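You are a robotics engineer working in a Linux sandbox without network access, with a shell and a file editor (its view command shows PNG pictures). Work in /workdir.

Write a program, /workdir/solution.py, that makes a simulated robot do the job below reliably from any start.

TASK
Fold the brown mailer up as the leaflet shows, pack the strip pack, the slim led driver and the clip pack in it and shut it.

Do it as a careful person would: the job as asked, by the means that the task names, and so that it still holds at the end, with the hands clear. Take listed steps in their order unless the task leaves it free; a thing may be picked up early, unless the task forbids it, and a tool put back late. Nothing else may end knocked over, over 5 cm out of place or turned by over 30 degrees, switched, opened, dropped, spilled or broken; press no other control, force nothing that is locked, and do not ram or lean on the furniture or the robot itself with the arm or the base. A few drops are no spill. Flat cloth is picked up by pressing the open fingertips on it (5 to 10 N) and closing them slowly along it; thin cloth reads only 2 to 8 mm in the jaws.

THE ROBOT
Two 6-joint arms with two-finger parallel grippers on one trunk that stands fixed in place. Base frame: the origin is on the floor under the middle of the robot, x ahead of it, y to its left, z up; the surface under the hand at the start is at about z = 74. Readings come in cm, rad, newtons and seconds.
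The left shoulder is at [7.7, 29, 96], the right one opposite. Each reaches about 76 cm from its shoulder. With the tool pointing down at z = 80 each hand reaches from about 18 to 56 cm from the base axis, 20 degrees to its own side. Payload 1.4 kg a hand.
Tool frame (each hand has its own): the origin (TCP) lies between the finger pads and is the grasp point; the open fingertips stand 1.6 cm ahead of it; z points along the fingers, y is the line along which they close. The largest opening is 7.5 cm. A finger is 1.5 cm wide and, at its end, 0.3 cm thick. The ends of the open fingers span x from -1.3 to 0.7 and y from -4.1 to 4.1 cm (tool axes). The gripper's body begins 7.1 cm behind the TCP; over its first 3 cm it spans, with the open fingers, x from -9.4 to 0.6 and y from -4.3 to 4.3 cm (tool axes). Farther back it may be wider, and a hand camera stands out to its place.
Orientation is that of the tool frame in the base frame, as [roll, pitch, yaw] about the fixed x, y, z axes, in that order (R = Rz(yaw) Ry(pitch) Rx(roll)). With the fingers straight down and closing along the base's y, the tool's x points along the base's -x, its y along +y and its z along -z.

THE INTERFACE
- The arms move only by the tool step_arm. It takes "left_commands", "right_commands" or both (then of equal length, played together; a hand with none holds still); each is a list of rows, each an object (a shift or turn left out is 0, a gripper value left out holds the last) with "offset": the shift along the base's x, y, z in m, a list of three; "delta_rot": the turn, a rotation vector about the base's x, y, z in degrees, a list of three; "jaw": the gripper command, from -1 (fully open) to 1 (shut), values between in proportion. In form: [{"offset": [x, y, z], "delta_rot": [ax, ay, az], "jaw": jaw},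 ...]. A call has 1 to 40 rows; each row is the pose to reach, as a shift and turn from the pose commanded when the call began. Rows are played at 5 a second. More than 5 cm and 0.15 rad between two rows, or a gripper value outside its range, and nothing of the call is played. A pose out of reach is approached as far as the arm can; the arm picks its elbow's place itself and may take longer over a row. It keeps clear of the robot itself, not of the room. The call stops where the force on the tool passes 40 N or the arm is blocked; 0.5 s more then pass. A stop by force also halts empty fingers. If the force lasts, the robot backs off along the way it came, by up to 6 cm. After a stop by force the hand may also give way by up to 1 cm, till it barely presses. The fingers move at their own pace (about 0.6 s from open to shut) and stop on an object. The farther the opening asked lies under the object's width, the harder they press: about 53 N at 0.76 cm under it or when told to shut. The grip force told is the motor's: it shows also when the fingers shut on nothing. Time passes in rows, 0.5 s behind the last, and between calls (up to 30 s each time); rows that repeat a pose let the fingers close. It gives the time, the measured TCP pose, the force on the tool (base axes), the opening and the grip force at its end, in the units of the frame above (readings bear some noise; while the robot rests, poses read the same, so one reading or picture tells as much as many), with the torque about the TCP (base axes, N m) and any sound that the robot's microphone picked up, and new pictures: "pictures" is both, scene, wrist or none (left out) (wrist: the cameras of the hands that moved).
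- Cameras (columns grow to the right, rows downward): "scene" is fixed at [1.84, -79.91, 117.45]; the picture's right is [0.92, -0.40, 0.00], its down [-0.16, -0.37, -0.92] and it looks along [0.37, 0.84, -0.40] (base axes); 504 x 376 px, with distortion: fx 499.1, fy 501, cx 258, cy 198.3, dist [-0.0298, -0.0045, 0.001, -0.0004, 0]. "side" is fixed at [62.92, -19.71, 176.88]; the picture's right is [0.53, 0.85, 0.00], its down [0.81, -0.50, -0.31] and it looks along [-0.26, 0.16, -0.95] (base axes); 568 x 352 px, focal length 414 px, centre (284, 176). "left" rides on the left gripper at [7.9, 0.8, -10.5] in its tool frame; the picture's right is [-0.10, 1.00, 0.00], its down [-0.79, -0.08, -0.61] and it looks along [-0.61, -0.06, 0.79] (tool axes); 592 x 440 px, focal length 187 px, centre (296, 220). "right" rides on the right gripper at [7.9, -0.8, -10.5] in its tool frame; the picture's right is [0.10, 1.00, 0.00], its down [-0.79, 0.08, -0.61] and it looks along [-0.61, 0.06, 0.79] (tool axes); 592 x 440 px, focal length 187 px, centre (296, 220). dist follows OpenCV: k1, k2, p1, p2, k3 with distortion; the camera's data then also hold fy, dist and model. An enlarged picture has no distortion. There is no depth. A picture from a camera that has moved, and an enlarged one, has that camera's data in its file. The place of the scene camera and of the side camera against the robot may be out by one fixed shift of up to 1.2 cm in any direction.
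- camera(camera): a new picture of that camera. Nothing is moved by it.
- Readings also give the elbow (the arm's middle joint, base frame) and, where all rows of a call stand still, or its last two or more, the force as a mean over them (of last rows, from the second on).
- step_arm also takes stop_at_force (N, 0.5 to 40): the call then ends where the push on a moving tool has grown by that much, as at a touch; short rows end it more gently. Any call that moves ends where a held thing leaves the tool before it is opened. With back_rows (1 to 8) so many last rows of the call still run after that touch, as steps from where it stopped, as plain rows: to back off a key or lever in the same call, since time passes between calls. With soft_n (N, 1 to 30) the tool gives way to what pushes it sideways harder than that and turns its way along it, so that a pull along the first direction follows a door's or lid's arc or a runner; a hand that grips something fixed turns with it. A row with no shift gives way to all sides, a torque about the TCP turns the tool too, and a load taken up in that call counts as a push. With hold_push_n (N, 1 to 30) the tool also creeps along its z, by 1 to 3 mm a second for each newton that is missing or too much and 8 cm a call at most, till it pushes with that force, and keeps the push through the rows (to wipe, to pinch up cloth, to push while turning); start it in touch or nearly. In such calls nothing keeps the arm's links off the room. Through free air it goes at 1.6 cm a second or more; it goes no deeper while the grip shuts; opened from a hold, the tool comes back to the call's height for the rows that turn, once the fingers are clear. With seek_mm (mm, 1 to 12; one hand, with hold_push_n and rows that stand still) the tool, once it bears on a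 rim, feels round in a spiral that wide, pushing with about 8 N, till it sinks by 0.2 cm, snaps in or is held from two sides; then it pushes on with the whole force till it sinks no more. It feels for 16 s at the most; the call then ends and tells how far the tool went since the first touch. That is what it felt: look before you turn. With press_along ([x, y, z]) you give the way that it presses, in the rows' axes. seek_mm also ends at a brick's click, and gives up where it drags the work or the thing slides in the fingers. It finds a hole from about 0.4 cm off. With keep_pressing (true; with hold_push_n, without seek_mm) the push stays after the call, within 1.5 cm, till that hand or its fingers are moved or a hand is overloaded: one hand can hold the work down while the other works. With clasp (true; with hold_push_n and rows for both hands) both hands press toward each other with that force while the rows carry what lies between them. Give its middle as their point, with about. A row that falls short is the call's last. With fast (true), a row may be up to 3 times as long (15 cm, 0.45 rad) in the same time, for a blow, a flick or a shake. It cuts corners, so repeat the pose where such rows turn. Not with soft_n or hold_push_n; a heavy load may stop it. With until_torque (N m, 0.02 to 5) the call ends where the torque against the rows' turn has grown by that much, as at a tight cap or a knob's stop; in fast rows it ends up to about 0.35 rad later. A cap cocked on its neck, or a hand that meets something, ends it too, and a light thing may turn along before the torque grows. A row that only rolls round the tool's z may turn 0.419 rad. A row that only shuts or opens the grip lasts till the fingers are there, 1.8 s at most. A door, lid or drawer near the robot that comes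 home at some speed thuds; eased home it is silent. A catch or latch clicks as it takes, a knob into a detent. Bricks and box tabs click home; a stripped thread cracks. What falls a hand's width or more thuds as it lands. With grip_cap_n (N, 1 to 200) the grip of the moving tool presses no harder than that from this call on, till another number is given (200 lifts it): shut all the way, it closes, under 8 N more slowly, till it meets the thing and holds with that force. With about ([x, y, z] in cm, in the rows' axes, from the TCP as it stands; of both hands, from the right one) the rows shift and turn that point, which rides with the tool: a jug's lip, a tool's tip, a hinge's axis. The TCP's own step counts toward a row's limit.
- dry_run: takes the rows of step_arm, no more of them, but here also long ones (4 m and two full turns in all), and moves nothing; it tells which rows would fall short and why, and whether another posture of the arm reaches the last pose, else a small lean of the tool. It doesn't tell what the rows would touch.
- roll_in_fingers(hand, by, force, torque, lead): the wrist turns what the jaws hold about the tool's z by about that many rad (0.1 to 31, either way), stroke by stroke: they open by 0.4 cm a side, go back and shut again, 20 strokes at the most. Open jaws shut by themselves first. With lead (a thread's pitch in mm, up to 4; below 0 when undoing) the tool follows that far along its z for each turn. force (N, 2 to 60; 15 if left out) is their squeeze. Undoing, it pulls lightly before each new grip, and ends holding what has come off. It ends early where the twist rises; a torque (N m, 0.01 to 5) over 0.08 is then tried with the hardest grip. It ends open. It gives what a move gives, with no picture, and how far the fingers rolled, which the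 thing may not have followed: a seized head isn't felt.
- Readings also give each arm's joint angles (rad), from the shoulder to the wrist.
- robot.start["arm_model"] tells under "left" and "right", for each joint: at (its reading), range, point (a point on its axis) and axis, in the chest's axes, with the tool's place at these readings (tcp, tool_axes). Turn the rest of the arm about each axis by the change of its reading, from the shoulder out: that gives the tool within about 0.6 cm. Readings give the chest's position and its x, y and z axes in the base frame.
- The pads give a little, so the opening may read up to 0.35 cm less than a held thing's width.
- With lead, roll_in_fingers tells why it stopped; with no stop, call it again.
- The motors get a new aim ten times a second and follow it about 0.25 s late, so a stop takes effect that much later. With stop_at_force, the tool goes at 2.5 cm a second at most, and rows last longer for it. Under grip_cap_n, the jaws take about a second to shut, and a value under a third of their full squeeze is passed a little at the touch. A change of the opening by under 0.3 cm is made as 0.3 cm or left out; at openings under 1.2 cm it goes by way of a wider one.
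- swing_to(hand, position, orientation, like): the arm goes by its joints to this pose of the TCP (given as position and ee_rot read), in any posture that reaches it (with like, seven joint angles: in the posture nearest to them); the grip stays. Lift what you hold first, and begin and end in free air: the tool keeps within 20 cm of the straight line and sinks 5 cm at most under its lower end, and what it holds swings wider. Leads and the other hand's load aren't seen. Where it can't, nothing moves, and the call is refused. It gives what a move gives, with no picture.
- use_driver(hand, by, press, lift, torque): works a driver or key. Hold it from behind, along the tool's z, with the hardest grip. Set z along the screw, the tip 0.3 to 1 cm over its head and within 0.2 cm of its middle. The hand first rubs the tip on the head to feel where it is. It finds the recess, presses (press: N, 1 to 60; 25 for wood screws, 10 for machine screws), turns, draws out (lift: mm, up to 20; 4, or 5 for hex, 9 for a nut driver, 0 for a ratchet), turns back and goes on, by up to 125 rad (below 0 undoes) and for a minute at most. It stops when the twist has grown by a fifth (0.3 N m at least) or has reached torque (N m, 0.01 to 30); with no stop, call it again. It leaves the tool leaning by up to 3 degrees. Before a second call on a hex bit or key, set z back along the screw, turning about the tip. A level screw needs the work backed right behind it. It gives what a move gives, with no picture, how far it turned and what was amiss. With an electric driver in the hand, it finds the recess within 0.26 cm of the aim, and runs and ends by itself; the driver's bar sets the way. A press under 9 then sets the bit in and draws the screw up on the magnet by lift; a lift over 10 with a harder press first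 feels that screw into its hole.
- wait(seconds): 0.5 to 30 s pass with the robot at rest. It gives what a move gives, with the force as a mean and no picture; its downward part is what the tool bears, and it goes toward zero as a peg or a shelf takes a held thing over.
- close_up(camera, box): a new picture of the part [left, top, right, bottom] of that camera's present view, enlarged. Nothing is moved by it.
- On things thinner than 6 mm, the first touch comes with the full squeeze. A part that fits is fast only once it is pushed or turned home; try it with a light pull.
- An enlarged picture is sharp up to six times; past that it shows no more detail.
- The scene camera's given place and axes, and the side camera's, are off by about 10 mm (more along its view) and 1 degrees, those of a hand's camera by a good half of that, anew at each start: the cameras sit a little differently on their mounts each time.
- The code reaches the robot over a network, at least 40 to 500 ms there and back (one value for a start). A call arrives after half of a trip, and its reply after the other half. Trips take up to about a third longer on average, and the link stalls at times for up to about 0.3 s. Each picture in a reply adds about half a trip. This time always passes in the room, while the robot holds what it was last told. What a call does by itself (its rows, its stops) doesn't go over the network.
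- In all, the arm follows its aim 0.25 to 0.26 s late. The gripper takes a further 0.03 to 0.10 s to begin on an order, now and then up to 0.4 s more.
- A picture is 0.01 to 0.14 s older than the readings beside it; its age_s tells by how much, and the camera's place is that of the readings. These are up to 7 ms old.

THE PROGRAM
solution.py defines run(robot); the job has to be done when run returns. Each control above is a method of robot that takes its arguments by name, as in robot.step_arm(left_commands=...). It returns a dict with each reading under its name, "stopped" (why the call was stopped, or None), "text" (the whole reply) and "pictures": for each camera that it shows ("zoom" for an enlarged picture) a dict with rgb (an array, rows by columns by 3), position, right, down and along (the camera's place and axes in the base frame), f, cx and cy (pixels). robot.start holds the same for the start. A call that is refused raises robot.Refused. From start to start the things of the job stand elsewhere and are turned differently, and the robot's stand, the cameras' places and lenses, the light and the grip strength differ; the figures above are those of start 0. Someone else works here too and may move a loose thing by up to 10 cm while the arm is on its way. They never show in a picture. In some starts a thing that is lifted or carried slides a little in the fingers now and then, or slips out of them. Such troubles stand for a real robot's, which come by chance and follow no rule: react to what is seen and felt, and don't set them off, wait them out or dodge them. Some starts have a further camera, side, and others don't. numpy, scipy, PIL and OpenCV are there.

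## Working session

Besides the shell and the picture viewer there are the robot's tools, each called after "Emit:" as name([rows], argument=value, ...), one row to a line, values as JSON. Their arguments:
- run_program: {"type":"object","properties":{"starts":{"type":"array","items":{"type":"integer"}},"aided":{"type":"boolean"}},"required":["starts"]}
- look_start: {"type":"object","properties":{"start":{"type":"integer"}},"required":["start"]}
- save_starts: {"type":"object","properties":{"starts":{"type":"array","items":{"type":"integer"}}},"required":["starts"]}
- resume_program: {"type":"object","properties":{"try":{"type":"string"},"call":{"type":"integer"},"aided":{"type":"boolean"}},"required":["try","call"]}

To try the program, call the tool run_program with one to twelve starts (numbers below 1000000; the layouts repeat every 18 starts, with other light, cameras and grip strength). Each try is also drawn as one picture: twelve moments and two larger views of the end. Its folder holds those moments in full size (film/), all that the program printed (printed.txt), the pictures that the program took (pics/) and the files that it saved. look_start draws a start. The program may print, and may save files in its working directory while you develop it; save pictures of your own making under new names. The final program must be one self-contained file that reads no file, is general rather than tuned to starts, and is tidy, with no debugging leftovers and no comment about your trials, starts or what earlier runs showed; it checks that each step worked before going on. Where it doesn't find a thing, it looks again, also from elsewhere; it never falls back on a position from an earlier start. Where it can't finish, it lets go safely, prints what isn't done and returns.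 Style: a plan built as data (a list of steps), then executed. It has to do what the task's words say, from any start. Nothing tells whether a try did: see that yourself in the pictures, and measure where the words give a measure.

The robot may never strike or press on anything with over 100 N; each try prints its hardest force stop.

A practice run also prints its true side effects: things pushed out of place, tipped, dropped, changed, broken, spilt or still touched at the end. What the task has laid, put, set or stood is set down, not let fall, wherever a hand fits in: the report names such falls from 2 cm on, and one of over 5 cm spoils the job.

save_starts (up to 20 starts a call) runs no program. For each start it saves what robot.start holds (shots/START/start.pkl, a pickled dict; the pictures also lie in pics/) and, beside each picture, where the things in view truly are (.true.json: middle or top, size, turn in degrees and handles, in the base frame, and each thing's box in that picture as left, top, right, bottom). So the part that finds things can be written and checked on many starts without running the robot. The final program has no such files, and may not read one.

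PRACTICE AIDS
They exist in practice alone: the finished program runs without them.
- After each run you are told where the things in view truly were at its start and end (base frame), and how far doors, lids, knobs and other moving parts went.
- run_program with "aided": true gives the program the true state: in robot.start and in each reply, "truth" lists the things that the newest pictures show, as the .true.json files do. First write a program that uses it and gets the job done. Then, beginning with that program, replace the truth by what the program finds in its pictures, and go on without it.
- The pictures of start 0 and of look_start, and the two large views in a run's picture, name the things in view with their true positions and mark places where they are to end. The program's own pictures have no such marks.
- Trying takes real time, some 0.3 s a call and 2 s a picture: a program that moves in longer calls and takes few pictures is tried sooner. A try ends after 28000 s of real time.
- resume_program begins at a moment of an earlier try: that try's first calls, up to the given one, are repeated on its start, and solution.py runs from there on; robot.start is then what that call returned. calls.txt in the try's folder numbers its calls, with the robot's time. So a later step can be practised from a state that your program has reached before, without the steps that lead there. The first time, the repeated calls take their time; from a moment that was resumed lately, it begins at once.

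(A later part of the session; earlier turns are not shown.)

Emit:
run_program(starts=[5,6,8,9,10,12], aided=true)

```text
start 5: the program ran to its end; ended at 633 s after 375 calls; force stops 0; side effects: none; picture: runs/081_start5/film.png
truly, at the start (base frame, cm): brown mailer middle [41.8, -4.1, 74.1], turned -106.0 degrees; strip pack middle [42.8, -33.8, 74.8], turned 23.0 degrees; brown mailer inside top [42.2, -4.2, 74.3], turned -106.0 degrees; slim led driver middle [33.2, 26.7, 74.9], turned -162.0 degrees; clip pack middle [62.6, 29.7, 74.8], turned -39.0 degrees; brown mailer right front ear middle [29.6, -13.1, 74.1], turned to -0.0 degrees (shut 90.0, open 0.0); brown mailer front wall middle [33.0, -1.5, 74.1], turned to 0.0 degrees (shut 90.0, open 0.0); brown mailer left front ear middle [36.5, 10.1, 74.1], turned to -0.0 degrees (shut 90.0, open 0.0); brown mailer right outer wall middle [38.1, -16.7, 74.1], turned to -0.0 degrees (shut 90.0, open 0.0); brown mailer right wall top middle [37.0, -20.3, 74.1], turned to 0.0 degrees (shut 90.0, open 0.0); brown mailer right inner wall middle [36.0, -23.7, 74.1], turned to 0.0 degrees (shut 90.0, open 0.0); brown mailer left outer wall middle [45.6, 8.6, 74.1], turned to -0.0 degrees (shut 90.0, open 0.0); brown mailer left wall top middle [46.6, 12.1, 74.1], turned to 0.0 degrees (shut 90.0, open 0.0); brown mailer left inner wall middle [47.6, 15.6, 74.1], turned to 0.0 degrees (shut 90.0, open 0.0); brown mailer right back ear middle [47.1, -18.3, 74.1], turned to 0.0 degrees (shut 90.0, open 0.0); brown mailer back wall middle [50.7, -6.7, 74.1], turned to -0.0 degrees (shut 90.0, open 0.0)
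truly, at the end (base frame, cm): brown mailer middle [40.8, 0.7, 74.1], turned -91.0 degrees; strip pack middle [38.1, 0.4, 75.1], turned 88.0 degrees; clip pack middle [42.9, -3.7, 75.1], turned -1.0 degrees; brown mailer right wall top middle [40.7, -8.8, 80.8], turned to 92.4 degrees (shut 90.0, open 0.0); brown mailer left wall top middle [40.9, 10.2, 80.8], turned to 93.0 degrees (shut 90.0, open 0.0); brown mailer right front ear middle [37.4, -8.7, 77.4], turned to 89.5 degrees (shut 90.0, open 0.0); brown mailer left front ear middle [37.6, 10.3, 77.4], turned to 89.5 degrees (shut 90.0, open 0.0); brown mailer right outer wall middle [40.7, -9.1, 77.5], turned to 89.6 degrees (shut 90.0, open 0.0); brown mailer left outer wall middle [41.0, 10.6, 77.5], turned to 89.6 degrees (shut 90.0, open 0.0); brown mailer right lid wing middle [40.8, -7.4, 78.2], turned to 103.0 degrees (shut 90.0, open 0.0); brown mailer left lid wing middle [41.0, 9.0, 78.2], turned to 99.4 degrees (shut 90.0, open 0.0); brown mailer right inner wall middle [40.7, -8.4, 77.5], turned to 87.0 degrees (shut 90.0, open 0.0); brown mailer left inner wall middle [40.9, 9.9, 77.5], turned to 86.4 degrees (shut 90.0, open 0.0); brown mailer right back ear middle [43.9, -8.8, 77.3], turned to 89.5 degrees (shut 90.0, open 0.0); brown mailer left back ear middle [44.1, 10.2, 77.3], turned to 89.5 degrees (shut 90.0, open 0.0); brown mailer lid middle [40.9, 0.7, 80.6], turned to 91.2 degrees (shut 90.0, open 0.0)
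truly, parts that move: brown mailer right front ear turns from 90 (shut) to 0 (open) degrees: -0 at the start, -0 to 172 on the way, 89.5 at the end; brown mailer front wall turns from 90 (shut) to 0 (open) degrees: 0 at the start, 0 to 91.2 on the way, 89.2 at the end; brown mailer left front ear turns from 90 (shut) to 0 (open) degrees: -0 at the start, -0 to 172 on the way, 89.5 at the end; brown mailer right outer wall turns from 90 (shut) to 0 (open) degrees: -0 at the start, -0.1 to 90.4 on the way, 89.6 at the end; brown mailer right wall top turns from 90 (shut) to 0 (open) degrees: 0 at the start, 0 to 99.6 on the way, 92.4 at the end; brown mailer right inner wall turns from 90 (shut) to 0 (open) degrees: 0 at the start, 0 to 108.5 on the way, 87 at the end; brown mailer left outer wall turns from 90 (shut) to 0 (open) degrees: -0 at the start, -0 to 90.4 on the way, 89.6 at the end; brown mailer left wall top turns from 90 (shut) to 0 (open) degrees: 0 at the start, 0 to 99.6 on the way, 93 at the end

start 6: the program ran to its end; ended at 122 s after 90 calls; force stops 0; side effects: none; picture: runs/081_start6/film.png
truly, at the start (base frame, cm): brown mailer middle [30.6, -8.9, 74.1], turned -106.0 degrees; strip pack middle [37.5, -42.5, 74.8], turned -47.0 degrees; brown mailer inside top [31.0, -9.0, 74.3], turned -106.0 degrees; slim led driver middle [20.6, 14.5, 74.9], turned -75.0 degrees; clip pack middle [43.7, 28.5, 74.8], turned -21.0 degrees; brown mailer left inner wall middle [36.5, 10.8, 74.1], turned to 0.0 degrees (shut 90.0, open 0.0); brown mailer left wall top middle [35.4, 7.3, 74.1], turned to 0.0 degrees (shut 90.0, open 0.0); brown mailer left outer wall middle [34.4, 3.7, 74.1], turned to -0.0 degrees (shut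 90.0, open 0.0); brown mailer left front ear middle [25.3, 5.3, 74.1], turned to -0.0 degrees (shut 90.0, open 0.0); brown mailer right outer wall middle [26.9, -21.6, 74.1], turned to -0.0 degrees (shut 90.0, open 0.0); brown mailer left back ear middle [42.8, 0.1, 74.1], turned to 0.0 degrees (shut 90.0, open 0.0); brown mailer right wall top middle [25.8, -25.1, 74.1], turned to 0.0 degrees (shut 90.0, open 0.0); brown mailer right back ear middle [35.9, -23.1, 74.1], turned to 0.0 degrees (shut 90.0, open 0.0); brown mailer right front ear middle [18.5, -17.9, 74.1], turned to -0.0 degrees (shut 90.0, open 0.0); brown mailer right inner wall middle [24.8, -28.6, 74.1], turned to 0.0 degrees (shut 90.0, open 0.0); brown mailer back wall middle [39.5, -11.5, 74.1], turned to -0.0 degrees (shut 90.0, open 0.0)
truly, at the end (base frame, cm): brown mailer middle [30.6, -8.9, 74.1], turned -106.0 degrees; strip pack middle [40.9, -47.2, 74.8], turned 0.0 degrees; brown mailer inside top [31.0, -9.0, 74.3], turned -106.0 degrees; slim led driver middle [18.9, 14.1, 74.9], turned -74.0 degrees; clip pack middle [43.7, 28.5, 74.8], turned -21.0 degrees; blue test lead middle [35.7, 60.7, 74.3]; brown mailer right lid wing middle [45.1, -24.9, 74.1], turned to 0.0 degrees (shut 90.0, open 0.0); brown mailer right back ear middle [35.9, -23.1, 74.1], turned to 0.0 degrees (shut 90.0, open 0.0); blue plug middle [50.1, 60.8, 74.7], turned -90.0 degrees; blue plug middle [21.3, 60.8, 74.7], turned -90.0 degrees; brown mailer right inner wall middle [24.8, -28.6, 74.1], turned to 0.0 degrees (shut 90.0, open 0.0); brown mailer right wall top middle [25.8, -25.1, 74.1], turned to 0.0 degrees (shut 90.0, open 0.0); brown mailer right outer wall middle [26.9, -21.6, 74.1], turned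 to -0.0 degrees (shut 90.0, open 0.0); supply carton middle [75.5, -45.0, 77.0], turned -85.0 degrees; brown mailer tuck flap middle [56.6, -16.6, 74.1], turned to -0.0 degrees (shut 90.0, open 0.0); brown mailer lid middle [48.2, -14.1, 74.1], turned to -0.0 degrees (shut 90.0, open 0.0)
truly, parts that move: brown mailer left inner wall turns from 90 (shut) to 0 (open) degrees: 0 at the start, 0 to 0 on the way, 0 at the end; brown mailer left wall top turns from 90 (shut) to 0 (open) degrees: 0 at the start, 0 to 0 on the way, 0 at the end; brown mailer left outer wall turns from 90 (shut) to 0 (open) degrees: -0 at the start, -0 to -0 on the way, -0 at the end; brown mailer left front ear turns from 90 (shut) to 0 (open) degrees: -0 at the start, -0 to -0 on the way, -0 at the end; brown mailer right outer wall turns from 90 (shut) to 0 (open) degrees: -0 at the start, -0 to -0 on the way, -0 at the end; brown mailer left back ear turns from 90 (shut) to 0 (open) degrees: 0 at the start, 0 to 0 on the way, 0 at the end; brown mailer right wall top turns from 90 (shut) to 0 (open) degrees: 0 at the start, 0 to 0 on the way, 0 at the end; brown mailer right back ear turns from 90 (shut) to 0 (open) degrees: 0 at the start, 0 to 0 on the way, 0 at the end
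STOPPED set the slim led driver aside Trouble('the slim led driver is out of reach')

start 8: the program ran to its end; ended at 683 s after 353 calls; force stops 0; side effects: none; picture: runs/081_start8/film.png
truly, at the start (base frame, cm): brown mailer middle [31.9, 0.2, 74.1], turned -69.0 degrees; strip pack middle [40.8, -29.8, 74.8], turned -168.0 degrees; brown mailer inside top [32.3, 0.4, 74.3], turned -69.0 degrees; slim led driver middle [35.8, 44.3, 74.9], turned -68.0 degrees; clip pack middle [57.8, 38.5, 74.8], turned 67.0 degrees; brown mailer front wall middle [23.3, -3.2, 74.1], turned to 0.0 degrees (shut 90.0, open 0.0); brown mailer right front ear middle [27.9, -14.4, 74.1], turned to -0.0 degrees (shut 90.0, open 0.0); brown mailer right outer wall middle [36.8, -12.1, 74.1], turned to -0.0 degrees (shut 90.0, open 0.0); brown mailer left back ear middle [36.0, 14.8, 74.1], turned to 0.0 degrees (shut 90.0, open 0.0); brown mailer right wall top middle [38.1, -15.5, 74.1], turned to 0.0 degrees (shut 90.0, open 0.0); brown mailer left inner wall middle [24.4, 19.3, 74.1], turned to 0.0 degrees (shut 90.0, open 0.0); brown mailer left wall top middle [25.7, 15.9, 74.1], turned to 0.0 degrees (shut 90.0, open 0.0); brown mailer left outer wall middle [27.1, 12.5, 74.1], turned to -0.0 degrees (shut 90.0, open 0.0); brown mailer back wall middle [40.6, 3.6, 74.1], turned to -0.0 degrees (shut 90.0, open 0.0); brown mailer left front ear middle [19.0, 8.2, 74.1], turned to -0.0 degrees (shut 90.0, open 0.0); brown mailer left lid wing middle [44.9, 17.4, 74.1], turned to 0.0 degrees (shut 90.0, open 0.0)
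truly, at the end (base frame, cm): brown mailer middle [40.3, 0.5, 74.1], turned -93.0 degrees; strip pack middle [37.6, 0.7, 75.1], turned -97.0 degrees; brown mailer inside top [40.7, 0.5, 74.3], turned -93.0 degrees; slim led driver middle [43.2, 2.9, 75.2], turned 85.0 degrees; clip pack middle [41.8, -3.6, 75.1], turned -4.0 degrees; brown mailer right wall top middle [39.7, -9.0, 80.8], turned to 92.0 degrees (shut 90.0, open 0.0); brown mailer left wall top middle [40.8, 10.0, 80.9], turned to 86.5 degrees (shut 90.0, open 0.0); brown mailer right front ear middle [36.4, -8.8, 77.4], turned to 89.5 degrees (shut 90.0, open 0.0); brown mailer left front ear middle [37.5, 10.2, 77.4], turned to 89.5 degrees (shut 90.0, open 0.0); brown mailer right outer wall middle [39.7, -9.3, 77.5], turned to 89.6 degrees (shut 90.0, open 0.0); brown mailer left outer wall middle [40.8, 10.4, 77.5], turned to 89.6 degrees (shut 90.0, open 0.0); brown mailer right lid wing middle [39.9, -7.6, 78.2], turned to 103.1 degrees (shut 90.0, open 0.0); brown mailer right inner wall middle [39.7, -8.6, 77.5], turned to 87.3 degrees (shut 90.0, open 0.0); brown mailer left lid wing middle [40.8, 8.8, 78.2], turned to 100.0 degrees (shut 90.0, open 0.0); brown mailer left inner wall middle [40.8, 9.7, 77.6], turned to 92.8 degrees (shut 90.0, open 0.0); brown mailer left back ear middle [44.0, 9.9, 77.3], turned to 89.5 degrees (shut 90.0, open 0.0)
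truly, parts that move: brown mailer front wall turns from 90 (shut) to 0 (open) degrees: 0 at the start, 0 to 89.7 on the way, 89.2 at the end; brown mailer right front ear turns from 90 (shut) to 0 (open) degrees: -0 at the start, -0 to 172 on the way, 89.5 at the end; brown mailer right outer wall turns from 90 (shut) to 0 (open) degrees: -0 at the start, -0 to 90.4 on the way, 89.6 at the end; brown mailer left back ear turns from 90 (shut) to 0 (open) degrees: 0 at the start, -79.3 to 170.8 on the way, 89.5 at the end; brown mailer right wall top turns from 90 (shut) to 0 (open) degrees: 0 at the start, 0 to 99.5 on the way, 92 at the end; brown mailer left inner wall turns from 90 (shut) to 0 (open) degrees: 0 at the start, 0 to 108.1 on the way, 92.8 at the end; brown mailer left wall top turns from 90 (shut) to 0 (open) degrees: 0 at the start, 0 to 99.6 on the way, 86.5 at the end; brown mailer left outer wall turns from 90 (shut) to 0 (open) degrees: -0 at the start, -0.1 to 90.4 on the way, 89.6 at the end

start 9: the program ran to its end; ended at 94 s after 54 calls; force stops 0; side effects: none; picture: runs/081_start9/film.png
truly, at the start (base frame, cm): brown mailer middle [33.1, -17.4, 74.1], turned -88.0 degrees; strip pack middle [28.7, -48.2, 74.8], turned 161.0 degrees; brown mailer inside top [33.5, -17.3, 74.3], turned -88.0 degrees; slim led driver middle [23.8, 23.4, 74.9], turned 109.0 degrees; clip pack middle [44.1, 6.8, 74.8], turned 36.0 degrees; brown mailer left front ear middle [23.7, -5.5, 74.1], turned to -0.0 degrees (shut 90.0, open 0.0); brown mailer left wall top middle [32.6, -0.5, 74.1], turned to 0.0 degrees (shut 90.0, open 0.0); brown mailer right outer wall middle [33.6, -30.5, 74.1], turned to -0.0 degrees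 (shut 90.0, open 0.0); brown mailer left outer wall middle [32.7, -4.2, 74.1], turned to -0.0 degrees (shut 90.0, open 0.0); brown mailer right front ear middle [24.4, -29.8, 74.1], turned to -0.0 degrees (shut 90.0, open 0.0); brown mailer left inner wall middle [32.5, 3.2, 74.1], turned to 0.0 degrees (shut 90.0, open 0.0); brown mailer right wall top middle [33.7, -34.2, 74.1], turned to 0.0 degrees (shut 90.0, open 0.0); brown mailer front wall middle [23.9, -17.6, 74.1], turned to 0.0 degrees (shut 90.0, open 0.0); brown mailer right inner wall middle [33.8, -37.9, 74.1], turned to 0.0 degrees (shut 90.0, open 0.0); brown mailer right back ear middle [42.6, -29.2, 74.1], turned to 0.0 degrees (shut 90.0, open 0.0); brown mailer back wall middle [42.4, -17.1, 74.1], turned to -0.0 degrees (shut 90.0, open 0.0)
truly, at the end (base frame, cm): brown mailer middle [33.1, -17.4, 74.1], turned -88.0 degrees; strip pack middle [28.7, -48.2, 74.8], turned 161.0 degrees; brown mailer inside top [33.5, -17.3, 74.3], turned -88.0 degrees; slim led driver middle [23.8, 23.4, 74.9], turned 109.0 degrees; clip pack middle [44.1, 6.8, 74.8], turned 36.0 degrees; brown mailer left back ear middle [41.9, -5.0, 74.1], turned to 0.0 degrees (shut 90.0, open 0.0); brown mailer back wall middle [42.4, -17.1, 74.1], turned to -0.0 degrees (shut 90.0, open 0.0); brown mailer left lid wing middle [51.2, -5.6, 74.1], turned to 0.0 degrees (shut 90.0, open 0.0); brown mailer left outer wall middle [32.7, -4.2, 74.1], turned to -0.0 degrees (shut 90.0, open 0.0); brown mailer lid middle [51.5, -16.8, 74.1], turned to -0.0 degrees (shut 90.0, open 0.0); blue test lead middle [35.7, 55.7, 74.3]; brown mailer left wall top middle [32.6, -0.5, 74.1], turned to 0.0 degrees (shut 90.0, open 0.0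); blue plug middle [50.1, 55.8, 74.7], turned -90.0 degrees; brown mailer left inner wall middle [32.5, 3.2, 74.1], turned to 0.0 degrees (shut 90.0, open 0.0); brown mailer left front ear middle [23.7, -5.5, 74.1], turned to -0.0 degrees (shut 90.0, open 0.0); brown mailer tuck flap middle [60.2, -16.5, 74.1], turned to -0.0 degrees (shut 90.0, open 0.0)
truly, parts that move: brown mailer left front ear turns from 90 (shut) to 0 (open) degrees: -0 at the start, -0 to -0 on the way, -0 at the end; brown mailer left wall top turns from 90 (shut) to 0 (open) degrees: 0 at the start, 0 to 0 on the way, 0 at the end; brown mailer right outer wall turns from 90 (shut) to 0 (open) degrees: -0 at the start, -0 to -0 on the way, -0 at the end; brown mailer left outer wall turns from 90 (shut) to 0 (open) degrees: -0 at the start, -0 to -0 on the way, -0 at the end; brown mailer right front ear turns from 90 (shut) to 0 (open) degrees: -0 at the start, -0 to -0 on the way, -0 at the end; brown mailer left inner wall turns from 90 (shut) to 0 (open) degrees: 0 at the start, 0 to 0 on the way, 0 at the end; brown mailer right wall top turns from 90 (shut) to 0 (open) degrees: 0 at the start, 0 to 0 on the way, 0 at the end; brown mailer front wall turns from 90 (shut) to 0 (open) degrees: 0 at the start, 0 to 0 on the way, 0 at the end
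STOPPED find the things Trouble('the strip pack was not found')

start 10: the program ran to its end; ended at 345 s after 186 calls; force stops 1, the hardest at 58 N; side effects: mailer left back ear is still touched; mailer right side is still touched; mailer right inner is still touched; mailer left front ear is still touched; mailer lid is still touched; mailer right dust is still touched; picture: runs/081_start10/film.png
truly, at the start (base frame, cm): brown mailer middle [35.2, 0.4, 74.1], turned -97.0 degrees; strip pack middle [47.4, -32.2, 74.8], turned 11.0 degrees; brown mailer inside top [35.6, 0.4, 74.3], turned -97.0 degrees; slim led driver middle [47.4, 36.3, 74.9], turned 14.0 degrees; clip pack middle [45.1, 49.2, 74.8], turned -107.0 degrees; brown mailer right front ear middle [24.8, -10.6, 74.1], turned to -0.0 degrees (shut 90.0, open 0.0); brown mailer left inner wall middle [37.6, 20.8, 74.1], turned to 0.0 degrees (shut 90.0, open 0.0); brown mailer front wall middle [26.1, 1.5, 74.1], turned to 0.0 degrees (shut 90.0, open 0.0); brown mailer left wall top middle [37.2, 17.2, 74.1], turned to 0.0 degrees (shut 90.0, open 0.0); brown mailer right outer wall middle [33.7, -12.7, 74.1], turned to -0.0 degrees (shut 90.0, open 0.0); brown mailer left front ear middle [27.6, 13.5, 74.1], turned to -0.0 degrees (shut 90.0, open 0.0); brown mailer left outer wall middle [36.8, 13.5, 74.1], turned to -0.0 degrees (shut 90.0, open 0.0); brown mailer right wall top middle [33.3, -16.4, 74.1], turned to 0.0 degrees (shut 90.0, open 0.0); brown mailer right inner wall middle [32.9, -20.0, 74.1], turned to 0.0 degrees (shut 90.0, open 0.0); brown mailer right back ear middle [42.9, -12.7, 74.1], turned to 0.0 degrees (shut 90.0, open 0.0); brown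 mailer left back ear middle [45.7, 11.4, 74.1], turned to 0.0 degrees (shut 90.0, open 0.0)
truly, at the end (base frame, cm): brown mailer middle [40.3, 4.1, 74.1], turned -97.0 degrees; strip pack middle [40.3, -36.3, 74.8], turned 0.0 degrees; brown mailer inside top [40.7, 4.1, 74.3], turned -97.0 degrees; slim led driver middle [47.4, 36.3, 74.9], turned 14.0 degrees; clip pack middle [45.1, 49.2, 74.8], turned -107.0 degrees; brown mailer left back ear middle [44.8, 12.4, 77.5], turned to 105.0 degrees (shut 90.0, open 0.0); brown mailer right wall top middle [39.2, -5.5, 81.2], turned to 6.7 degrees (shut 90.0, open 0.0); brown mailer right inner wall middle [39.5, -2.3, 81.1], turned to 90.4 degrees (shut 90.0, open 0.0); brown mailer right back ear middle [42.6, -5.3, 77.5], turned to 98.5 degrees (shut 90.0, open 0.0); brown mailer left outer wall middle [41.8, 17.2, 74.2], turned to 0.1 degrees (shut 90.0, open 0.0); brown mailer right outer wall middle [39.1, -5.6, 77.5], turned to 90.6 degrees (shut 90.0, open 0.0); brown mailer left front ear middle [35.8, 14.2, 78.3], turned to 89.9 degrees (shut 90.0, open 0.0); brown mailer right lid wing middle [46.4, -7.9, 86.5], turned to -4.4 degrees (shut 90.0, open 0.0); brown mailer left wall top middle [42.3, 20.9, 74.2], turned to -0.0 degrees (shut 90.0, open 0.0); brown mailer back wall middle [46.3, 3.4, 77.5], turned to 88.1 degrees (shut 90.0, open 0.0); brown mailer lid middle [47.5, 3.3, 86.5], turned to -9.7 degrees (shut 90.0, open 0.0)
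truly, parts that move: brown mailer right front ear turns from 90 (shut) to 0 (open) degrees: -0 at the start, -0 to 172 on the way, 91.3 at the end; brown mailer left inner wall turns from 90 (shut) to 0 (open) degrees: 0 at the start, 0 to 0 on the way, -0 at the end; brown mailer front wall turns from 90 (shut) to 0 (open) degrees: 0 at the start, 0 to 92.6 on the way, 52.7 at the end; brown mailer left wall top turns from 90 (shut) to 0 (open) degrees: 0 at the start, 0 to 0 on the way, -0 at the end; brown mailer right outer wall turns from 90 (shut) to 0 (open) degrees: -0 at the start, -0 to 90.8 on the way, 90.6 at the end; brown mailer left front ear turns from 90 (shut) to 0 (open) degrees: -0 at the start, -0 to 172 on the way, 89.9 at the end; brown mailer left outer wall turns from 90 (shut) to 0 (open) degrees: -0 at the start, -0 to 0.8 on the way, 0.1 at the end; brown mailer right wall top turns from 90 (shut) to 0 (open) degrees: 0 at the start, -0.2 to 27.2 on the way, 6.7 at the end
STOPPED lock the right side Trouble('stopped in row 5 (right hand): the force on the tool passed its limit at 58 N (the readings are from after the stop); the commanded pose is now the measured one')

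start 12: the program ran to its end; ended at 700 s after 395 calls; force stops 0; side effects: none; picture: runs/081_start12/film.png
truly, at the start (base frame, cm): brown mailer middle [32.9, -3.4, 74.1], turned -76.0 degrees; strip pack middle [39.1, -36.7, 74.8], turned 55.0 degrees; brown mailer inside top [33.3, -3.3, 74.3], turned -76.0 degrees; slim led driver middle [51.1, 35.4, 74.9], turned 84.0 degrees; clip pack middle [42.3, 24.8, 74.8], turned 108.0 degrees; brown mailer left inner wall middle [27.9, 16.5, 74.1], turned to 0.0 degrees (shut 90.0, open 0.0); brown mailer left wall top middle [28.8, 13.0, 74.1], turned to 0.0 degrees (shut 90.0, open 0.0); brown mailer left back ear middle [38.8, 10.6, 74.1], turned to 0.0 degrees (shut 90.0, open 0.0); brown mailer left outer wall middle [29.7, 9.4, 74.1], turned to -0.0 degrees (shut 90.0, open 0.0); brown mailer left lid wing middle [48.0, 11.9, 74.1], turned to 0.0 degrees (shut 90.0, open 0.0); brown mailer right front ear middle [27.0, -17.4, 74.1], turned to -0.0 degrees (shut 90.0, open 0.0); brown mailer right outer wall middle [36.1, -16.2, 74.1], turned to -0.0 degrees (shut 90.0, open 0.0); brown mailer left front ear middle [21.1, 6.2, 74.1], turned to -0.0 degrees (shut 90.0, open 0.0); brown mailer right wall top middle [37.0, -19.8, 74.1], turned to 0.0 degrees (shut 90.0, open 0.0); brown mailer front wall middle [24.0, -5.6, 74.1], turned to 0.0 degrees (shut 90.0, open 0.0); brown mailer right inner wall middle [37.9, -23.3, 74.1], turned to 0.0 degrees (shut 90.0, open 0.0)
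truly, at the end (base frame, cm): brown mailer middle [40.5, 0.1, 74.1], turned -94.0 degrees; strip pack middle [37.5, 0.6, 75.1], turned 81.0 degrees; brown mailer inside top [40.9, 0.0, 74.3], turned -94.0 degrees; slim led driver middle [43.5, 2.3, 75.2], turned -94.0 degrees; clip pack middle [42.2, -4.3, 75.1], turned 177.0 degrees; brown mailer left wall top middle [41.2, 9.6, 80.8], turned to 92.8 degrees (shut 90.0, open 0.0); brown mailer right wall top middle [39.8, -9.4, 80.8], turned to 91.9 degrees (shut 90.0, open 0.0); brown mailer left front ear middle [37.9, 9.8, 77.4], turned to 89.5 degrees (shut 90.0, open 0.0); brown mailer left outer wall middle [41.2, 9.9, 77.5], turned to 89.6 degrees (shut 90.0, open 0.0); brown mailer right front ear middle [36.5, -9.2, 77.4], turned to 89.5 degrees (shut 90.0, open 0.0); brown mailer left lid wing middle [41.2, 8.3, 78.2], turned to 99.6 degrees (shut 90.0, open 0.0); brown mailer left inner wall middle [41.2, 9.2, 77.5], turned to 86.6 degrees (shut 90.0, open 0.0); brown mailer right outer wall middle [39.7, -9.8, 77.5], turned to 89.6 degrees (shut 90.0, open 0.0); brown mailer right lid wing middle [40.0, -8.1, 78.2], turned to 103.0 degrees (shut 90.0, open 0.0); brown mailer right inner wall middle [39.8, -9.0, 77.5], turned to 87.5 degrees (shut 90.0, open 0.0); brown mailer left back ear middle [44.4, 9.3, 77.3], turned to 89.5 degrees (shut 90.0, open 0.0)
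truly, parts that move: brown mailer left inner wall turns from 90 (shut) to 0 (open) degrees: 0 at the start, 0 to 100.4 on the way, 86.6 at the end; brown mailer left wall top turns from 90 (shut) to 0 (open) degrees: 0 at the start, 0 to 99.4 on the way, 92.8 at the end; brown mailer left back ear turns from 90 (shut) to 0 (open) degrees: 0 at the start, -78.7 to 172 on the way, 89.5 at the end; brown mailer left outer wall turns from 90 (shut) to 0 (open) degrees: -0 at the start, -0 to 90.4 on the way, 89.6 at the end; brown mailer left lid wing turns from 90 (shut) to 0 (open) degrees: 0 at the start, 0 to 172 on the way, 99.6 at the end; brown mailer right front ear turns from 90 (shut) to 0 (open) degrees: -0 at the start, -0 to 172 on the way, 89.5 at the end; brown mailer right outer wall turns from 90 (shut) to 0 (open) degrees: -0 at the start, -0.1 to 90.4 on the way, 89.6 at the end; brown mailer left front ear turns from 90 (shut) to 0 (open) degrees: -0 at the start, -0 to 172 on the way, 89.5 at the end
```

```bash
cd /workdir && ./S 6 | cut -c1-420; ./F 081_start6 "set the slim" zzz 170 | tail -14; ./F 081_start10 "hold both walls" zzz 230 | tail -26
```

```text
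## /workdir/runs/081_start10/
gauge [-0.36 -0.67 0.33] blank [35.2 0.4 -6.7]
   !! #41 dry_run ['every row is in reach']
  LOOK take_back_ear:1051 0.2s err[0.08 -0.11 -0.07] Rbe 12/34 FIXED Rbe 
  LOOK raise_back_wall:1101 0.2s err[-0.03 -0.13 0.22] back 91/91 base 1/0 Rbe 20/34 FIXED Rbe 
   !! #186 step_arm ['stopped in row 5 (right hand): the force on the tool passed its limit at 58 N (the readings are from after the stop); the commanded pose is now the measured one']
STOPPED lock the right side Trouble('stopped in row 5 (right hand): the force on the tool passed its limit at 58 N (the readings are from after the stop); the commanded pose is now the measured one')
final {'Rfe': 91, 'Linner': 0, 'front': 53, 'Ltop': 0, 'Router': 91, 'Lfe': 90, 'Louter': 0, 'Rtop': 7, 'Rinner': 90, 'Rbe': 100, 'Lbe': 105, 'back': 88, 'Rwing': -4, 'Lwing': 0, 'lid': -10, 'tuck': 0, 'base': 
finthi@25/13 setstrpacasi@36/27 setslileddriasi@55/2 setclipacasi@56/1 briblanea@57/1 raibacwal@58/80 crebacwal@96/16 raifrowal@102/46 cenmai@124/7 folrigear@131/27 chahan@141/17 follefear@151/29 holbotwal@161/20 | last ('173', '322', 'lock the right side')
## /workdir/runs/081_start12/
gauge [-0.91 0.06 0.08] blank [32.9 -3.4 14.1]
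   !! #35 dry_run ['every row is in reach']
   !! #54 dry_run ['every row is in reach']
   !! #73 dry_run ['every row is in reach']
  LOOK take_back_ear:1051 0.3s err[-0.09 0.23 -0.20] Lbe 12/34 FIXED Lbe 
  LOOK raise_back_wall:1101 0.3s err[-0.24 -0.06 -0.38] back 88/89 base 1/2 Lbe 20/35 FIXED Lbe 
  LOOK fold_ears:1191 0.3s err[0.16 -0.31 -0.31] back 75/75 front 90/90 Rbe 90/88 Rfe 86/93 FIXED Rfe 
   !! #270 dry_run ['every row is in reach']
   !! #294 dry_run ['every row is in reach']
   !! #313 dry_run ['every row is in reach']
   !! #332 dry_run ['every row is in reach']
  LOOK shut_lid:1695 0.3s err[0.12 0.02 0.32] lid 144/91 tuck 98/88 FIXED lid FIXED tuck 
final {'Linner': 87, 'Ltop': 93, 'Lbe': 90, 'Louter': 90, 'Lwing': 100, 'Rfe': 90, 'Router': 90, 'Lfe': 90, 'Rtop': 92, 'front': 89, 'Rinner': 88, 'Rbe': 90, 'back': 91, 'Rwing': 103, 'lid': 91, 'tuck': 88, 'ba
finthi@25/6 setstrpacasi@30/28 setslileddriasi@49/30 setclipacasi@68/28 briblanea@87/2 raibacwal@88/76 crebacwal@126/16 raifrowal@132/45 cenmai@154/6 folrigear@161/28 chahan@171/16 follefear@181/28 holbotwal@191/19 locrigsid@203/37 holrigsid@228/8 loclefsid@234/37 letgoofbox@260/7 pacstrpac@266/43 pacclipac@290/37 pacslileddri@309/66 hollid@347/11 foltucfla@354/16 folwin@362/36 shulid@378/35 wit@393/3 | last ('395', 
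## /workdir/runs/081_start5/
gauge [-0.84 -0.16 0.17] blank [41.8 -4.1 -16.4]
   !! #35 dry_run ['every row is in reach']
   !! #54 dry_run ['every row is in reach']
   !! #73 dry_run ['every row is in reach']
  LOOK raise_back_wall:1101 0.2s err[-0.00 0.00 0.10] back 90/89 base 1/2 Rbe 20/32 FIXED Rbe 
   !! #269 dry_run ['every row is in reach']
   !! #293 dry_run ['every row is in reach']
   !! #312 dry_run ['every row is in reach']
  LOOK shut_lid:1695 0.3s err[0.11 0.03 -0.19] lid 148/91 tuck 90/88 FIXED lid 
final {'Rfe': 90, 'front': 89, 'Lfe': 90, 'Router': 90, 'Rtop': 92, 'Rinner': 87, 'Louter': 90, 'Ltop': 93, 'Linner': 86, 'Rbe': 90, 'back': 91, 'Lbe': 90, 'Rwing': 103, 'lid': 91, 'Lwing': 99, 'tuck': 88, 'bas
finthi@25/6 setstrpacasi@30/25 setslileddriasi@49/25 setclipacasi@68/27 briblanea@87/1 raibacwal@88/75 crebacwal@126/15 raifrowal@132/41 cenmai@153/6 folrigear@160/27 chahan@170/15 follefear@180/28 holbotwal@190/19 locrigsid@202/35 holrigsid@227/7 loclefsid@233/35 letgoofbox@259/6 pacstrpac@265/41 pacclipac@289/35 pacslileddri@308/33 hollid@327/11 foltucfla@334/16 folwin@342/34 shulid@358/35 wit@373/2 | last ('375', 
## /workdir/runs/081_start6/
gauge [-0.92 -0.53 0.11] blank [30.6 -8.9 -16.6]
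   !! #45 dry_run ['every row is in reach']
   !! #64 dry_run ["left hand would fall short: row 16, 17 (row 16: the arm would meet the robot's body; short by 2.6 cm and 0.0 rad; no clear posture reaches the last pose from here; it does with the tool turn
   !! #65 dry_run ["left hand would fall short: row 16, 17 (row 16: the arm would meet the robot's body; short by 1.4 cm and 0.0 rad; no clear posture reaches the last pose from here; it does with the tool turn
   !! #66 dry_run ["left hand would fall short: row 17 (row 17: the arm would meet the robot's body; short by 2.3 cm and 0.0 rad; no clear posture reaches the last pose from here; it does with the tool turned b
   !! #67 dry_run ["left hand would fall short: row 17 (row 17: the arm would meet the robot's body; short by 0.7 cm and 0.0 rad; no clear posture reaches the last pose from here; it does with the tool turned b
   !! #68 dry_run ["left hand would fall short: row 16, 17 (row 16: the arm would meet the robot's body; short by 2.4 cm and 0.0 rad; no clear posture reaches the last pose from here; it does with the tool turn
   !! #69 dry_run ["left hand would fall short: row 16, 17 (row 16: the arm would meet the robot's body; short by 1.1 cm and 0.0 rad; no clear posture reaches the last pose from here; it does with the tool turn
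   !! #70 dry_run ['every row is in reach']
   !! #84 dry_run ["left hand would fall short: row 16, 17 (row 16: the arm would meet the robot's body; short by 1.9 cm and 0.0 rad; no clear posture reaches the last pose from here)"]
   !! #85 dry_run ["left hand would fall short: row 16, 17 (row 16: the arm would meet the robot's body; short by 1.4 cm and 0.0 rad; no clear posture reaches the last pose from here)"]
   !! #86 dry_run ["left hand would fall short: row 16, 17 (row 16: the arm would meet the robot's body; short by 1.9 cm and 0.0 rad; no clear posture reaches the last pose from here)"]
   !! #87 dry_run ["left hand would fall short: row 16, 17 (row 16: the arm would meet the robot's body; short by 1.1 cm and 0.0 rad; no clear posture reaches the last pose from here)"]
   !! #88 dry_run ["left hand would fall short: row 16, 17 (row 16: the arm would meet the robot's body; short by 0.4 cm and 0.0 rad; no clear posture reaches the last pose from here)"]
   !! #89 dry_run ["left hand would fall short: row 16, 17 (row 16: the arm would meet the robot's body; short by 2.7 cm and 0.0 rad; no clear posture reaches the last pose from here)"]
   !! #90 dry_run ["left hand would fall short: row 17 (row 17: the arm would meet the robot's body; short by 2.8 cm and 0.0 rad; no clear posture reaches the last pose from here)"]
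STOPPED set the slim led driver aside Trouble('the slim led driver is out of reach')
final {'Linner': 0, 'Ltop': 0, 'Louter': 0, 'Lfe': 0, 'Router': 0, 'Lbe': 0, 'Rtop': 0, 'Rbe': 0, 'Rfe': 0, 'Rinner': 0, 'back': 0, 'lid': 0, 'front': 0, 'Rwing': 0, 'tuck': 0, 'Lwing': 0, 'base': 0}
finthi@25/22 setstrpacasi@40/29 | last ('59', '87', 'set the slim led driver aside')
## /workdir/runs/081_start8/
gauge [-1.01 0.23 -0.35] blank [31.9 0.2 21.4]
   !! #41 dry_run ['every row is in reach']
  LOOK take_back_ear:1051 0.2s err[-0.00 0.03 0.17] Lbe 12/34 FIXED Lbe 
  LOOK raise_back_wall:1101 0.3s err[-0.08 -0.06 -0.34] back 90/89 base 1/1 Lbe 20/34 FIXED Lbe 
   !! #246 dry_run ['every row is in reach']
   !! #270 dry_run ['every row is in reach']
   !! #289 dry_run ['every row is in reach']
  LOOK shut_lid:1695 0.2s err[0.11 -0.00 0.25] lid 141/91 tuck 102/88 FIXED lid FIXED tuck 
final {'front': 89, 'Rfe': 90, 'Router': 90, 'Lbe': 90, 'Rtop': 92, 'Linner': 93, 'Ltop': 86, 'Louter': 90, 'back': 91, 'Lfe': 90, 'Lwing': 100, 'Rinner': 87, 'Rbe': 90, 'lid': 91, 'Rwing': 103, 'tuck': 88, 'ba
finthi@25/15 setstrpacasi@36/29 setslileddriasi@55/1 setclipacasi@56/1 briblanea@57/2 raibacwal@58/83 crebacwal@96/17 raifrowal@102/43 cenmai@121/7 folrigear@128/30 chahan@138/17 follefear@148/29 holbotwal@158/20 locrigsid@170/43 holrigsid@196/8 loclefsid@202/40 letgoofbox@227/20 pacstrpac@242/47 pacclipac@266/41 pacslileddri@285/44 hollid@305/12 foltucfla@312/18 folwin@320/39 shulid@336/37 wit@351/2 | last ('353', '
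## /workdir/runs/081_start9/
gauge [0.61 -0.36 -0.22] blank [33.1 -17.4 1.7]
   !! #34 step_arm ['left hand out of reach, approached as far as the arm can: row 7 (row 7: joint 4 at its end (1 is at the shoulder); short by 1.7 cm and 0.087 rad)']
   !! #35 step_arm ['left hand out of reach, approached as far as the arm can: row 1 (row 1: joint 4 at its end (1 is at the shoulder); short by 1.6 cm and 0.087 rad)']
   !! #41 step_arm ['left hand out of reach, approached as far as the arm can: row 5 (row 5: joint 4 at its end (1 is at the shoulder); short by 0.3 cm and 0.017 rad)']
   !! #42 step_arm ['left hand out of reach, approached as far as the arm can: row 1 (row 1: joint 4 at its end (1 is at the shoulder); short by 0.6 cm and 0.035 rad)']
   !! #43 step_arm ['left hand out of reach, approached as far as the arm can: row 1 (row 1: joint 4 at its end (1 is at the shoulder); short by 1.7 cm and 0.087 rad)']
   !! #44 step_arm ['left hand out of reach, approached as far as the arm can: row 1 (row 1: joint 4 at its end (1 is at the shoulder); short by 1.4 cm and 0.07 rad)']
STOPPED find the things Trouble('the strip pack was not found')
final {'Lfe': 0, 'Ltop': 0, 'Router': 0, 'Louter': 0, 'Rfe': 0, 'Linner': 0, 'Rtop': 0, 'front': 0, 'Rinner': 0, 'Rbe': 0, 'back': 0, 'Lbe': 0, 'lid': 0, 'Rwing': 0, 'tuck': 0, 'Lwing': 0, 'base': 0}
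 | last ('25', '46', 'find the things')
#76 109s pick:1467/release:1474 L[-17.1 19.2 1.9] lag[-0.4 -0.3 0.4] F[-0 0 5] w1.00 sl[18.4 13.9 75.6 -74.0 25.0]
#77 111s pick:1468 L[-12.8 23.1 13.4] lag[-0.0 -0.1 -0.3] F[3 -1 -2] w1.00 sl[18.9 14.1 74.9 -74.0 0.0]
#78 114s survey:1366 L[-6.1 22.2 18.1] F[-3 -0 -1] w7.48 
#80 118s survey:1366 L[-1.4 52.6 18.1] lag[0.2 -0.3 0.1] F[-4 -3 -1] w7.48 
#82 120s survey:1366 L[-10.0 50.0 18.0] lag[0.3 -0.3 -0.0] F[3 1 1] w7.48 
   !! #84 dry_run ["left hand would fall short: row 16, 17 (row 16: the arm would meet the robot's body; short by 1.9 cm and 0.0 rad; no clear posture reaches the last po
   !! #85 dry_run ["left hand would fall short: row 16, 17 (row 16: the arm would meet the robot's body; short by 1.4 cm and 0.0 rad; no clear posture reaches the last po
   !! #86 dry_run ["left hand would fall short: row 16, 17 (row 16: the arm would meet the robot's body; short by 1.9 cm and 0.0 rad; no clear posture reaches the last po
   !! #87 dry_run ["left hand would fall short: row 16, 17 (row 16: the arm would meet the robot's body; short by 1.1 cm and 0.0 rad; no clear posture reaches the last po
   !! #88 dry_run ["left hand would fall short: row 16, 17 (row 16: the arm would meet the robot's body; short by 0.4 cm and 0.0 rad; no clear posture reaches the last po
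   !! #89 dry_run ["left hand would fall short: row 16, 17 (row 16: the arm would meet the robot's body; short by 2.7 cm and 0.0 rad; no clear posture reaches the last po
   !! #90 dry_run ["left hand would fall short: row 17 (row 17: the arm would meet the robot's body; short by 2.8 cm and 0.0 rad; no clear posture reaches the last pose f
STOPPED set the slim led driver aside Trouble('the slim led driver is out of reach')
final {'Linner': 0, 'Ltop': 0, 'Louter': 0, 'Lfe': 0, 'Router': 0, 'Lbe': 0, 'Rtop': 0, 'Rbe': 0, 'Rfe': 0, 'Rinner': 0, 'back': 0, 'lid': 0, 'front': 0, 'Rwing': 0, 'tuc
=== call 161, 302 s: hold both walls
#162 305s hold_both_walls:1221 L[14.5 7.3 15.4] lag[-0.2 0.0 0.0] F[-4 1 2] w0.00 
#163 307s hold_both_walls:1222 L[7.5 7.3 17.3] lag[-0.1 0.1 -0.2] F[4 0 -1] w0.00 back=88
#164 309s hold_both_walls:1223 L[8.3 13.4 20.3] lag[-0.2 0.1 -0.2] F[-3 -1 -1] w0.00 
#165 311s hold_both_walls:1224 L[-7.0 15.2 20.9] lag[-0.0 0.2 -0.1] F[2 -1 0] w0.00 
  LOOK hold_both_walls:1225 0.3s err[0.02 0.12 0.17] back 87/88 front 88/88 
#168 314s hold_both_walls:1228 L[0.9 9.6 8.1] lag[-0.1 0.2 -0.1] F[-2 2 0] w3.51 
#169 316s hold_both_walls:1229 L[1.0 9.3 1.2] lag[0.0 -0.2 0.0] F[1 -0 2] w3.51 
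#170 318s hold_both_walls:1230/grip:735 L[1.1 9.5 1.2] F[0 1 2] w0.21 Lfe=90
#171 319s hold_both_walls:1231/let_go:744 R[-5.9 4.7 2.8] F[-1 1 1] w3.00 
#172 321s hold_both_walls:1231/let_go:745 R[-6.1 8.6 8.4] lag[0.0 -0.1 -0.2] F[-0 -0 -3] w3.00 
=== call 173, 322 s: lock the right side
#174 326s lock_side:1292 R[-6.7 14.9 21.0] lag[0.3 -0.1 -0.0] F[-2 0 -3] w0.00 front=87
  LOOK lock_side:1294 0.2s err[-0.00 0.05 -0.34] back 88/88 
#177 329s raise_side:1244 L[0.7 9.7 3.4] lag[-0.3 0.2 -0.3] F[1 -1 -2] w0.21 R[-2.4 27.0 5.9] F[-1 -0 2] w0.00 box[-0.3 0.1 0.7] front=53 Lbe=89 back=78 base=10
#178 331s raise_side:1245 R[-2.4 22.3 0.5] lag[0.1 0.3 -0.4] F[-3 2 2] w0.00 box[-0.5 1.2 -2.3] Lbe=93 back=80 base=8
#179 333s raise_side:1246 L[1.4 10.4 1.4] lag[0.4 0.9 0.2] F[1 4 3] w0.21 R[-1.2 21.2 2.9] lag[0.1 0.4 -0.6] F[-0 4 -2] w0.00 box[0.1 1.7 -2.0] Router=7 Rtop=8 Rinner=7 Lbe=95 back=90 base=1
#180 334s raise_side:1247 R[-1.1 17.9 8.3] lag[0.2 0.1 -0.2] F[1 2 -2] w0.00 box[-0.3 1.1 -2.5] Router=34 Rtop=10
  LOOK lock_side:1297 0.2s err[0.12 -0.05 0.30] Router 36/35 
#183 338s roll_side:1257 R[-1.7 9.9 11.8] lag[-0.3 0.1 -0.1] F[2 -0 -1] w0.00 box[-2.0 1.6 -13.5] Router=79 Rtop=7 Lbe=107 back=88
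#184 341s roll_side:1261 R[-0.6 7.3 6.1] lag[1.1 -1.2 1.8] F[-5 7 9] w7.03 box[-2.2 1.8 -13.5] Router=90 Rtop=27 Rinner=42 Rwing=-13
#185 343s roll_side:1264 R[1.0 6.2 6.1] lag[2.3 -2.1 2.5] F[-5 10 22] w4.16 box[-1.4 2.5 -9.0] Rtop=8 Rinner=86 Rbe=106 Rwing=-10
   !! #186 step_arm ['stopped in row 5 (right hand): the force on the tool passed its limit at 58 N (the readings are from after the stop); the commanded pose is now the measured one']
#186 345s roll_side:1266 R[3.7 4.9 6.4] F[-1 2 8] w4.96 box[-0.5 2.8 -3.4] Rinner=90 Rbe=100 Lbe=105 Rwing=-4 lid=-10
STOPPED lock the right side Trouble('stopped in row 5 (right hand): the force on the tool passed its limit at 58 N (the readings are from after the stop); the commanded pose is now the measured one')
final {'Rfe': 91, 'Linner': 0, 'front': 53, 'Ltop': 0, 'Router': 91, 'Lfe': 90, 'Louter': 0, 'Rtop': 7, 'Rinner': 90, 'Rbe': 100, 'Lbe': 105, 'back': 88, 'Rwing': -4, 'Lwing': 0, 'lid': -10, 'tuck': 0, 'base': 0}
```

```bash
cd /workdir && sed -i "s/click, click|as much as was asked|left the tool/click, click|as much as was asked|left the tool|dry_run/; s/'STOPPED|CRASH|FIXED|gauge|^final|NOTE'/'STOPPED|CRASH|FIXED|NOTE'/" S && sed -i 's/^sed /grep -v dry_run runs\/$1\/log.txt | sed /; s/ runs\/$1\/log.txt | awk/ | awk/' F && cat F && for r in runs/0[78][0189]_*; do echo -n "$r "; grep "hold_both_walls.*grip" $r/log.txt | sed 's/.*grip:[0-9]* //' | cut -c1-70 | tr '\n' ' '; grep -A3 "hold_both_walls.*grip" $r/log.txt | grep -o "raise_side.*"; grep -m1 raise_side $r/log.txt | sed 's/.*w0.00//' ; done 2>/dev/null | grep L | cut -c1-150; ./F 081_start6 "set the slim" zzz 170 | head -9; ./F 081_start9 "find the th" zzz 100 | grep -v '!!'
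```

```text
#!/bin/bash
# ./F rundir from to [width]: log between two step titles
grep -v dry_run runs/$1/log.txt | sed 's/lag\[[-0. 1]*\] //g' | awk "/: $2/,/${3:-zzzz}/" | cut -c1-${4:-190}
runs/070_start2 runs/071_start2 runs/078_start2 runs/079_start0 L[1.0 9.5 1.2] lag[-0.0 0.0 0.0] F[-0 0 2] w0.22   
runs/079_start1 runs/079_start14 L[0.9 9.6 1.1] lag[-0.1 0.1 -0.1] F[0 -0 1] w0.22 Lfe=87 Lbe=87  box[-0.3 0.3 -0.8] Lfe=89 Lbe=89
runs/080_start1 L[0.8 9.7 1.1] lag[-0.2 0.2 -0.1] F[1 -1 0] w0.23 Lfe=88  
runs/080_start11 L[0.8 9.6 1.1] lag[-0.2 0.2 -0.1] F[-1 1 1] w0.21 Lfe=89  
runs/080_start16 L[0.8 9.6 1.1] lag[-0.2 0.1 -0.1] F[0 1 3] w0.22 box[-0.1 0.3 -0.4] Lf  
runs/080_start3 runs/080_start4 runs/080_start7 runs/081_start10 L[1.1 9.5 1.2] lag[0.1 -0.0 -0.0] F[0 1 2] w0.21 Lfe=90  box[-0.3 0.1 0.7] front=53 L
runs/081_start12 L[0.8 9.6 1.1] lag[-0.2 0.1 -0.1] F[0 -0 1] w0.23 box[-0.1 0.3 -0.6]   
runs/081_start5 L[0.9 9.5 1.1] lag[-0.1 0.1 -0.1] F[1 -1 1] w0.23 Lfe=90  
runs/081_start6 runs/081_start8 L[0.9 9.5 1.2] lag[-0.1 -0.0 -0.0] F[0 1 2] w0.23 Lfe=89  box[-0.3 0.3 -0.2] 
=== call 59, 87 s: set the slim led driver aside
#60 89s survey:1366 L[-1.8 52.9 17.8] lag[-0.2 0.1 -0.2] F[-1 -1 -2] w7.51 
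#62 91s survey:1366 L[-10.4 50.3 18.1] F[5 3 1] w7.51 
#71 98s pick:1455 L[-15.2 22.7 8.7] F[0 -0 1] w7.51 
#73 99s pick:1459 L[-15.8 21.3 5.2] F[1 1 2] w6.21 
#74 102s pick:1460 L[-16.5 19.6 1.7] F[-0 0 1] w6.21 
#75 107s pick:1462 L[-16.9 19.2 1.9] lag[-0.3 -0.2 0.4] F[0 0 1] w0.00 sl[18.2 13.8 75.0 -74.0 3.0]
#76 109s pick:1467/release:1474 L[-17.1 19.2 1.9] lag[-0.4 -0.3 0.4] F[-0 0 5] w1.00 sl[18.4 13.9 75.6 -74.0 25.0]
#77 111s pick:1468 L[-12.8 23.1 13.4] lag[-0.0 -0.1 -0.3] F[3 -1 -2] w1.00 sl[18.9 14.1 74.9 -74.0 0.0]
=== call 25, 46 s: find the things
#26 49s survey:1366 L[6.3 45.5 18.0] F[-3 0 -0] w7.50 
#28 53s survey:1366 R[5.0 10.4 18.2] lag[0.0 -0.0 0.2] F[-3 0 -0] w7.50 
#30 56s survey:1366 L[10.3 45.4 17.9] F[3 1 1] w7.50 
#32 59s survey:1366 R[8.8 10.5 18.0] lag[-0.2 -0.1 0.0] F[2 0 1] w7.50 
#35 63s survey:1366 L[-1.0 56.6 17.7] F[2 1 1] w7.50 
#37 67s survey:1366 R[-4.2 22.2 17.9] F[-3 -0 -0] w7.50 
#39 71s survey:1366 L[9.9 23.4 17.8] lag[-0.0 -0.0 -0.2] F[-3 2 -1] w7.50 
#44 77s survey:1366 L[-1.6 27.4 17.5] F[3 -2 -0] w7.50 
#46 80s make_room:1357 L[6.4 55.4 18.2] lag[-0.3 -0.2 0.2] F[-4 -0 -2] w7.50 
#47 83s survey:1366 R[-3.3 -7.8 18.0] lag[0.2 0.0 -0.0] F[-3 0 1] w7.50 
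#49 85s survey:1366 L[10.4 61.6 18.0] lag[-0.4 0.2 0.0] F[2 1 1] w7.50 
#51 90s survey:1366 R[8.4 26.4 17.9] lag[-0.2 -0.1 -0.1] F[-2 -1 -0] w7.50 
#53 93s survey:1366 R[9.5 -7.4 17.9] F[-3 3 0] w7.50 
STOPPED find the things Trouble('the strip pack was not found')
final {'Lfe': 0, 'Ltop': 0, 'Router': 0, 'Louter': 0, 'Rfe': 0, 'Linner': 0, 'Rtop': 0, 'front': 0, 
```

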